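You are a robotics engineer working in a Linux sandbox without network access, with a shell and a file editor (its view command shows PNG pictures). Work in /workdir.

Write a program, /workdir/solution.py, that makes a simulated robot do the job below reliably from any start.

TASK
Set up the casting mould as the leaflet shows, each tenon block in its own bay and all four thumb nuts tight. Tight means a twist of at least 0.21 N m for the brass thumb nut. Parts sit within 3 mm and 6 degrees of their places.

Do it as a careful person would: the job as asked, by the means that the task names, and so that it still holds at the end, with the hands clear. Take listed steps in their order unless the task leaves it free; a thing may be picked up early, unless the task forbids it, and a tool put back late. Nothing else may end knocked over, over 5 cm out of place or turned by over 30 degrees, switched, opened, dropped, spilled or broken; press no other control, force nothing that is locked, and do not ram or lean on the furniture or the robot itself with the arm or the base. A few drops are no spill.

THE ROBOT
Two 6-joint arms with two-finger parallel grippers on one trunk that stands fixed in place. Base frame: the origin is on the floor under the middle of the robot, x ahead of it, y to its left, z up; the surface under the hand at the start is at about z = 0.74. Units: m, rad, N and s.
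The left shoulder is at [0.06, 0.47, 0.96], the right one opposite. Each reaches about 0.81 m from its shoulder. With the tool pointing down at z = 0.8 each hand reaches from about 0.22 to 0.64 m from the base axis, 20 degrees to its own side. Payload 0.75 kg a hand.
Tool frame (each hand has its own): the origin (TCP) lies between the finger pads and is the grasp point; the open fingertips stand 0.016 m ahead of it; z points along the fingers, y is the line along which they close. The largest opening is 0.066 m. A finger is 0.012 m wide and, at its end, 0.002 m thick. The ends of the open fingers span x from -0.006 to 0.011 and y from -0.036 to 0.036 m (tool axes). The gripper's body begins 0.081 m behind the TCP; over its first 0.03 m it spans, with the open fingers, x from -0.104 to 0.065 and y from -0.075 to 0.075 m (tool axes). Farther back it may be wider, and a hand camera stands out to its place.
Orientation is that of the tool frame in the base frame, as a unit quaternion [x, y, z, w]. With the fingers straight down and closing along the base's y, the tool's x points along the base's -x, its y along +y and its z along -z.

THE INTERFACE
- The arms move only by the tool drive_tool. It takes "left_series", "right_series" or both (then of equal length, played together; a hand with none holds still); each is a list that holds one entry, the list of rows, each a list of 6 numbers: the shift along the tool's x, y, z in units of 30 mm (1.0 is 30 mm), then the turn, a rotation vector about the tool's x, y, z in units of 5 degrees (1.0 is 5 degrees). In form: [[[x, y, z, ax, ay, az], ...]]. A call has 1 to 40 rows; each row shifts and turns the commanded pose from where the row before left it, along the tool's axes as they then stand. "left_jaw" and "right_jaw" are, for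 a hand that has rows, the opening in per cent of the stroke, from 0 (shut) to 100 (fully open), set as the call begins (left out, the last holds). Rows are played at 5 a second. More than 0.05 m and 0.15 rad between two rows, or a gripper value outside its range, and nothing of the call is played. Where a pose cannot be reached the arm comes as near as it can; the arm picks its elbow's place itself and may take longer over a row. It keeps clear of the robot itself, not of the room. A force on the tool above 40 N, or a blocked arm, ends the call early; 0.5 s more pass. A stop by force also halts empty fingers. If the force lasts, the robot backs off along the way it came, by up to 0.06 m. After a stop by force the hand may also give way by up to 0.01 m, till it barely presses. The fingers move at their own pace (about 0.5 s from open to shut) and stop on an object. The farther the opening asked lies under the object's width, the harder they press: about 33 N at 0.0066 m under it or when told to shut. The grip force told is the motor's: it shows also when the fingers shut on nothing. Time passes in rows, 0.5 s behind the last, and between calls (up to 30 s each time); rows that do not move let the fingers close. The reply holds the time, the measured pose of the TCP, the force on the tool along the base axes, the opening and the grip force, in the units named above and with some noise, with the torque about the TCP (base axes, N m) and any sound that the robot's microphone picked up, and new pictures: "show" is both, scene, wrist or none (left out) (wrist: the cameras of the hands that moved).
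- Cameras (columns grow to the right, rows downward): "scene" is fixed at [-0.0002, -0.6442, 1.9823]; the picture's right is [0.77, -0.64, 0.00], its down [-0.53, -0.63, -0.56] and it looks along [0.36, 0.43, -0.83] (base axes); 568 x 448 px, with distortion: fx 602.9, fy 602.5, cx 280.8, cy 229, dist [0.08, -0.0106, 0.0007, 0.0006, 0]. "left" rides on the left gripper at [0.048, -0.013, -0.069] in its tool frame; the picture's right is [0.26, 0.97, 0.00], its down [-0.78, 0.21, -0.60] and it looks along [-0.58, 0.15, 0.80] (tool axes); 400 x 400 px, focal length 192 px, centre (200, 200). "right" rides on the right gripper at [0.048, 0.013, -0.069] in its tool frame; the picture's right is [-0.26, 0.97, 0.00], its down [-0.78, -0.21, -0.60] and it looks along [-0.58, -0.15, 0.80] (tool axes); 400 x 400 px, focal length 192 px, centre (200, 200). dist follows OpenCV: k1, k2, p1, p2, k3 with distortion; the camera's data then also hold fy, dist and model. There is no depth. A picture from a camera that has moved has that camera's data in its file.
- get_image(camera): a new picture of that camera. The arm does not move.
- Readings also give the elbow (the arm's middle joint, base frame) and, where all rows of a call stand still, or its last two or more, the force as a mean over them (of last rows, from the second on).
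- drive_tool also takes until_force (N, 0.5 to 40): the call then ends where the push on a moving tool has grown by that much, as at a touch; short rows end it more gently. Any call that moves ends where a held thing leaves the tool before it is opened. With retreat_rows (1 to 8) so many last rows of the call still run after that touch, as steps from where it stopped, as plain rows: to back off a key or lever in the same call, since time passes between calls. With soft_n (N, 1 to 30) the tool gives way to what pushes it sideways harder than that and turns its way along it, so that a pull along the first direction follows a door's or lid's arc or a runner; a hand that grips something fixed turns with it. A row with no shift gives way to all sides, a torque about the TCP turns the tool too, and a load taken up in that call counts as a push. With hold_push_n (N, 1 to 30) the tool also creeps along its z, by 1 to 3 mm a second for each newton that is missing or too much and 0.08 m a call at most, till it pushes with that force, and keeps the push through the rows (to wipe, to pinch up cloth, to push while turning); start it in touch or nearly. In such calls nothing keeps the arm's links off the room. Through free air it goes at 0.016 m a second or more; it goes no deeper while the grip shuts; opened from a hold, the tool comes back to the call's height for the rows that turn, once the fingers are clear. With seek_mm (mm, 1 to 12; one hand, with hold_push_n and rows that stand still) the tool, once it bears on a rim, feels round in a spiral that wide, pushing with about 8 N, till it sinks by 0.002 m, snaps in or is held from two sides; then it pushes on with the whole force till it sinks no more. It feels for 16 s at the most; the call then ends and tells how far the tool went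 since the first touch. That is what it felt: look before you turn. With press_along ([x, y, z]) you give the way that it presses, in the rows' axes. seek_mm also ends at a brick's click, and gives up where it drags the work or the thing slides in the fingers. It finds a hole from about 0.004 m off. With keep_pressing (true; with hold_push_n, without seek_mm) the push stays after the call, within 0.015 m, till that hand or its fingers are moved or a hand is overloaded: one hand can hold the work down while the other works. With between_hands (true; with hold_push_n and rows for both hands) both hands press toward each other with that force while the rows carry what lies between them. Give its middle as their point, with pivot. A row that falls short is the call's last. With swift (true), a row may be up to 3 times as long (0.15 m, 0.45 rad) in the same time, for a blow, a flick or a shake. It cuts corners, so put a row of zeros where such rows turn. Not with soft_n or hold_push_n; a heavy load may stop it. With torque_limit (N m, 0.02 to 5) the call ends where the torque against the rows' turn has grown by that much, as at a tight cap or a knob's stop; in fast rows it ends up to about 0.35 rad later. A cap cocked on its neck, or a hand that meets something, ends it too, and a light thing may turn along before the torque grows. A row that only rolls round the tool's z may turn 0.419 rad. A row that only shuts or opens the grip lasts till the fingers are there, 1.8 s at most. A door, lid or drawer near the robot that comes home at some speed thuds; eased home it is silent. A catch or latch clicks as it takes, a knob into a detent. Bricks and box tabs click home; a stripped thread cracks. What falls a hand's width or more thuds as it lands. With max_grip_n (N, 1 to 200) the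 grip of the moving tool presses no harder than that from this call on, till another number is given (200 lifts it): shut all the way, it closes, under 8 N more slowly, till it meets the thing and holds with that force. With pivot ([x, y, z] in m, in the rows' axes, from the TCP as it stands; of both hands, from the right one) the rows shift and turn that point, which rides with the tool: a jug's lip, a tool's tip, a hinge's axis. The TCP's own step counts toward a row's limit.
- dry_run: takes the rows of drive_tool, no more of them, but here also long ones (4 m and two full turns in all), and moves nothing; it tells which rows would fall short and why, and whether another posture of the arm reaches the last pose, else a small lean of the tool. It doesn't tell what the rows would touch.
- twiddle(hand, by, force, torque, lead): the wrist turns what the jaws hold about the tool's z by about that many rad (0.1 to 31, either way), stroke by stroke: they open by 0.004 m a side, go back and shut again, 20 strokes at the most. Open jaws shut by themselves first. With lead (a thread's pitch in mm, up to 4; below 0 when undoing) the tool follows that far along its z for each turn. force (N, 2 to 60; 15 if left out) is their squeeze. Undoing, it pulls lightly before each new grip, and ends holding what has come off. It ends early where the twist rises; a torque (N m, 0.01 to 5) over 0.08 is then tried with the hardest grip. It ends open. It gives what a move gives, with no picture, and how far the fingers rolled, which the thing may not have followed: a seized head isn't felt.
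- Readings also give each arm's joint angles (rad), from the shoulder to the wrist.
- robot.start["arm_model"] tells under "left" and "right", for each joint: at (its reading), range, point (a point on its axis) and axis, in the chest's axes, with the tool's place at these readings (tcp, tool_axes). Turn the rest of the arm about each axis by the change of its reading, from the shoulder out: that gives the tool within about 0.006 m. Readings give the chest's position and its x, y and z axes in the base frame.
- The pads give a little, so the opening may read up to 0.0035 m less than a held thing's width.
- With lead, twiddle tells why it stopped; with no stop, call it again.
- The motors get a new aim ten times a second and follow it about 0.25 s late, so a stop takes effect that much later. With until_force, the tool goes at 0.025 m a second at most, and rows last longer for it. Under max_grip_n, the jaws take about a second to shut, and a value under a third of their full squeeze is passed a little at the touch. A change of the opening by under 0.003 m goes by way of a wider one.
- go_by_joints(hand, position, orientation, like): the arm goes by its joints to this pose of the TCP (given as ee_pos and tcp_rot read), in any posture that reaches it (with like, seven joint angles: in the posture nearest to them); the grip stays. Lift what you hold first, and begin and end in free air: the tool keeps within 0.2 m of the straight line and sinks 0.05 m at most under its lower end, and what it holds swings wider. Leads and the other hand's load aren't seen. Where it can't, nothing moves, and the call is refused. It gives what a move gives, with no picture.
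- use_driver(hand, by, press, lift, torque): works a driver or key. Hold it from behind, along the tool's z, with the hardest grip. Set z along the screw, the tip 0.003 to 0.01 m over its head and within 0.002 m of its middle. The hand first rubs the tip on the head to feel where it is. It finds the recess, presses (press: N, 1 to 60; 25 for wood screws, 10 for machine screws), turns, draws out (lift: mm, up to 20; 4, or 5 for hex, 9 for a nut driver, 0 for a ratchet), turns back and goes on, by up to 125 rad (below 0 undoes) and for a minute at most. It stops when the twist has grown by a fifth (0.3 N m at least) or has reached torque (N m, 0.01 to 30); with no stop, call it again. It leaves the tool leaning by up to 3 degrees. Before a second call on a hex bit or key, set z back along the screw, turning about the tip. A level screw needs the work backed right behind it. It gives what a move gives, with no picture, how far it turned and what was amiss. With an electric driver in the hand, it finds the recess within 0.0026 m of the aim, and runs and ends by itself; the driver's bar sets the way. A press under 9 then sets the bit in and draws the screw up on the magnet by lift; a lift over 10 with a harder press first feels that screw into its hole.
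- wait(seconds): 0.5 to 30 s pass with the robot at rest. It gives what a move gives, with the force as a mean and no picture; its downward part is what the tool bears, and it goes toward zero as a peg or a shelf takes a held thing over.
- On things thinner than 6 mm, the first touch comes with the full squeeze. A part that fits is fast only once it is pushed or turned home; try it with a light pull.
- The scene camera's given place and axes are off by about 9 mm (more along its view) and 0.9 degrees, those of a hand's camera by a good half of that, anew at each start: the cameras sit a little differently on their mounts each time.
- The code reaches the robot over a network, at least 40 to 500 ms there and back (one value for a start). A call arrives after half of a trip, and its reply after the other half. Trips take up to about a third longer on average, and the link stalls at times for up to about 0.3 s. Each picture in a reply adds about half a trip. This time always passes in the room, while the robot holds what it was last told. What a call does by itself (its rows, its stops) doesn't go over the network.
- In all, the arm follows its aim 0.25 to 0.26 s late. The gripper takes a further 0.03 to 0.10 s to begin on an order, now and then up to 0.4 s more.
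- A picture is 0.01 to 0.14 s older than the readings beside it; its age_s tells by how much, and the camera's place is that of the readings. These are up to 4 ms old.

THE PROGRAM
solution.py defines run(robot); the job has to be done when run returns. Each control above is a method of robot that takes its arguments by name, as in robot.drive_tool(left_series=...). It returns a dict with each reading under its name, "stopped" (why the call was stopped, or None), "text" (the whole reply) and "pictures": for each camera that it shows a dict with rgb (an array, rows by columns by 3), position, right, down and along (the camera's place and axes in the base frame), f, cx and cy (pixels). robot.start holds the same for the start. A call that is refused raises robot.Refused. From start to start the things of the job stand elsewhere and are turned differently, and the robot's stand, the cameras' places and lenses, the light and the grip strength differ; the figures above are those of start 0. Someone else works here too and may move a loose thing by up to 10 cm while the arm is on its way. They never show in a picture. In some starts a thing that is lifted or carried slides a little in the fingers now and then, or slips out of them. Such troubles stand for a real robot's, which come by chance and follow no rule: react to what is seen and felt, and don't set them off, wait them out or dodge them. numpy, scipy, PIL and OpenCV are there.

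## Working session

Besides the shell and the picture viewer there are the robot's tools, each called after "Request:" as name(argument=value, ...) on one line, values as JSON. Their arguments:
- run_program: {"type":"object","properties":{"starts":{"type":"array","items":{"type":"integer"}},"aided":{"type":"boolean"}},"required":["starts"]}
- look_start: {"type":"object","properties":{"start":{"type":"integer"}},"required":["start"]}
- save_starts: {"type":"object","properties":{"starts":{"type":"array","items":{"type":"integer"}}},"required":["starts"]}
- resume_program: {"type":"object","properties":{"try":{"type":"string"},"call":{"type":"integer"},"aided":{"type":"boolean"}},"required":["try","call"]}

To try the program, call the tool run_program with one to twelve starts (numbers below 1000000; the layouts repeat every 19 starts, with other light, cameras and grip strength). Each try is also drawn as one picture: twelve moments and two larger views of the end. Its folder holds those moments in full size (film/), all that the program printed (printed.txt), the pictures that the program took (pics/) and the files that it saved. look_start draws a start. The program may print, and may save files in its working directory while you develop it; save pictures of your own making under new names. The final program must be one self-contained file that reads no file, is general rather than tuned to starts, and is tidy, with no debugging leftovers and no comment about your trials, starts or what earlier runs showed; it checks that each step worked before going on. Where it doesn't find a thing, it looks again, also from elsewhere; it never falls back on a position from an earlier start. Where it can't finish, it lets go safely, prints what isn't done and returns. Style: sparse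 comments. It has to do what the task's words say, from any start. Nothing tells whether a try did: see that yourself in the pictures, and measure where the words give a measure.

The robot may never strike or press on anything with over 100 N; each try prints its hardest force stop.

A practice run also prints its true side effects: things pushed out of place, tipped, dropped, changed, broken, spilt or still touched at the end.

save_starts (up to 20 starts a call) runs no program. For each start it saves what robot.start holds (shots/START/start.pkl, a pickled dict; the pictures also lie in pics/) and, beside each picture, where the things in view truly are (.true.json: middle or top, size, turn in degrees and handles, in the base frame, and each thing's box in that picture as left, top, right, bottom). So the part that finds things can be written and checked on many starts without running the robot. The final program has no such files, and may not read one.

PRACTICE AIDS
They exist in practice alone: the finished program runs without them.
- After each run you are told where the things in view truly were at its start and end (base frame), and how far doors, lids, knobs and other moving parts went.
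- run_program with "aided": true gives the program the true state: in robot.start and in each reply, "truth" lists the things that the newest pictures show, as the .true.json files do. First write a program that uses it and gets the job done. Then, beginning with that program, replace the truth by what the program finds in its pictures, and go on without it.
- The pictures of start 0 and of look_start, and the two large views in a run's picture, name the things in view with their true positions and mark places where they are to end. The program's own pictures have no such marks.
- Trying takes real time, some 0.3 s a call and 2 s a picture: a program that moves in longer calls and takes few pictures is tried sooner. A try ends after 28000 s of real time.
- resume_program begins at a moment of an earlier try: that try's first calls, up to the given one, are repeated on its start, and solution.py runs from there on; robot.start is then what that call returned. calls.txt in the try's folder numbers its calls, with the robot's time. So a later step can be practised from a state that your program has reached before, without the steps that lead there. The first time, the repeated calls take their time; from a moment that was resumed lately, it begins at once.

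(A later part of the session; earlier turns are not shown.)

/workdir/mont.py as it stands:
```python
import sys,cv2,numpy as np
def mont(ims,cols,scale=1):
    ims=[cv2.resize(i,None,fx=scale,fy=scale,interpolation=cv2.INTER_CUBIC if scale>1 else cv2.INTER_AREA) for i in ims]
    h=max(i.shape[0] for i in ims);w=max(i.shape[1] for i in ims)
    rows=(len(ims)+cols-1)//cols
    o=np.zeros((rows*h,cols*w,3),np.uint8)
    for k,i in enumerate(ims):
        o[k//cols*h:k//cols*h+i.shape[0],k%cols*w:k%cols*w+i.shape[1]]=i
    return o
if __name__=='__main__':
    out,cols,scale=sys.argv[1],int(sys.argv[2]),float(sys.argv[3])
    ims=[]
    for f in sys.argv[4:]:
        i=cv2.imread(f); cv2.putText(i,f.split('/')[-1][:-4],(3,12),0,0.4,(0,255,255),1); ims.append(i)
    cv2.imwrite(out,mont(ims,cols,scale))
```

View /workdir/end_046.png

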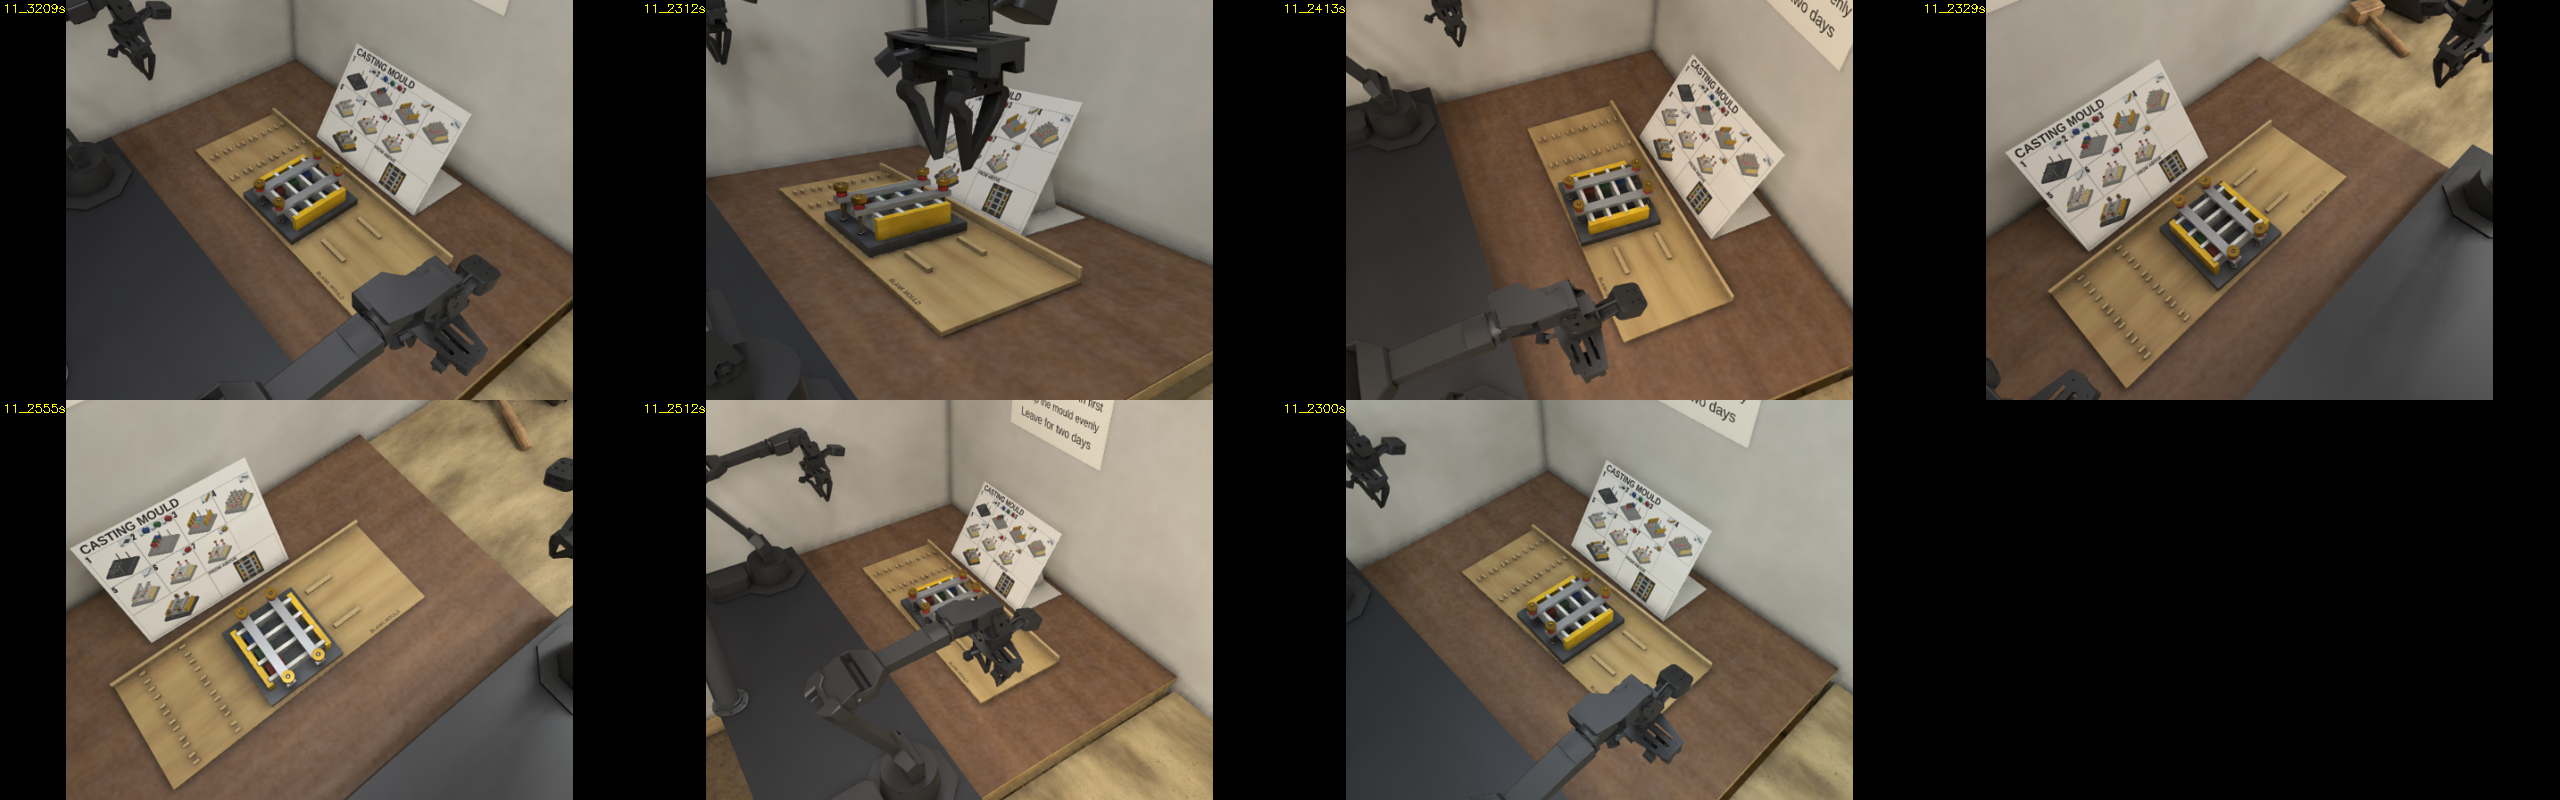

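View /workdir/runs/046_start105/film.png

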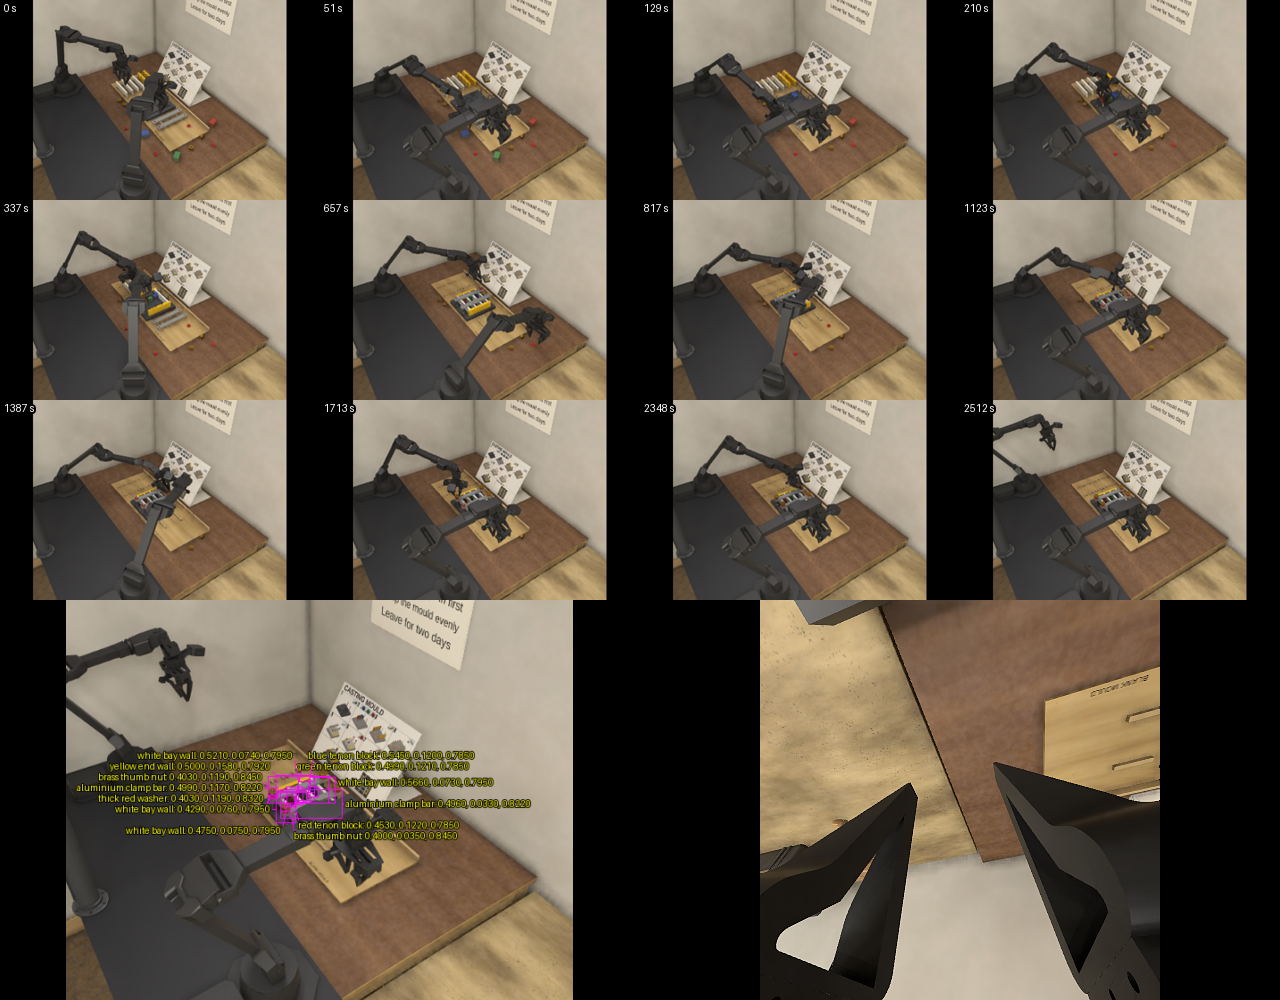

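```bash
cd /workdir && ls runs/046_start105/pics | grep png | tail -8; md5sum runs/045_start*/solution.py runs/046_start*/solution.py | cut -d' ' -f1 | sort | uniq -c
```

```text
951_left.png
957_left.png
962_left.png
966_left.png
977_left.png
983_left.png
989_left.png
998_left.png
     19 7f39740fc842ae7b40d2407b9b83ea1c
```

```bash
cd /workdir && F=$(ls runs/046_start105/pics | grep png | sort -n | tail -8 | sed 's#^#runs/046_start105/pics/#'); echo $F; python mont.py /workdir/end_105_hand.png 4 1 $F
```

```text
runs/046_start105/pics/1212_left.png runs/046_start105/pics/1216_left.png runs/046_start105/pics/1219_left.png runs/046_start105/pics/1222_left.png runs/046_start105/pics/1225_left.png runs/046_start105/pics/1228_left.png runs/046_start105/pics/1231_left.png runs/046_start105/pics/1234_left.png
```

View /workdir/end_105_hand.png

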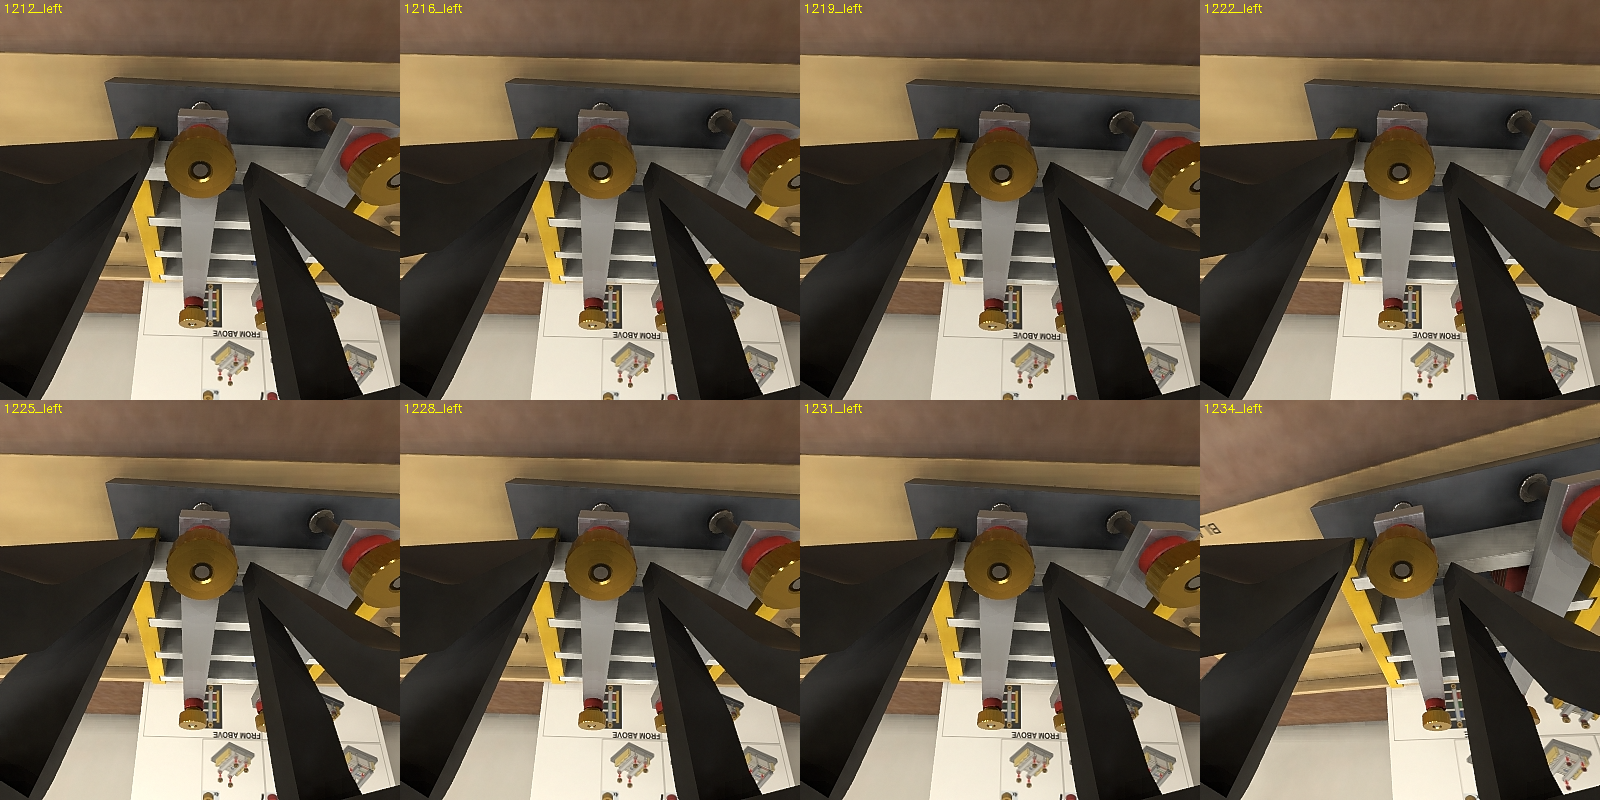

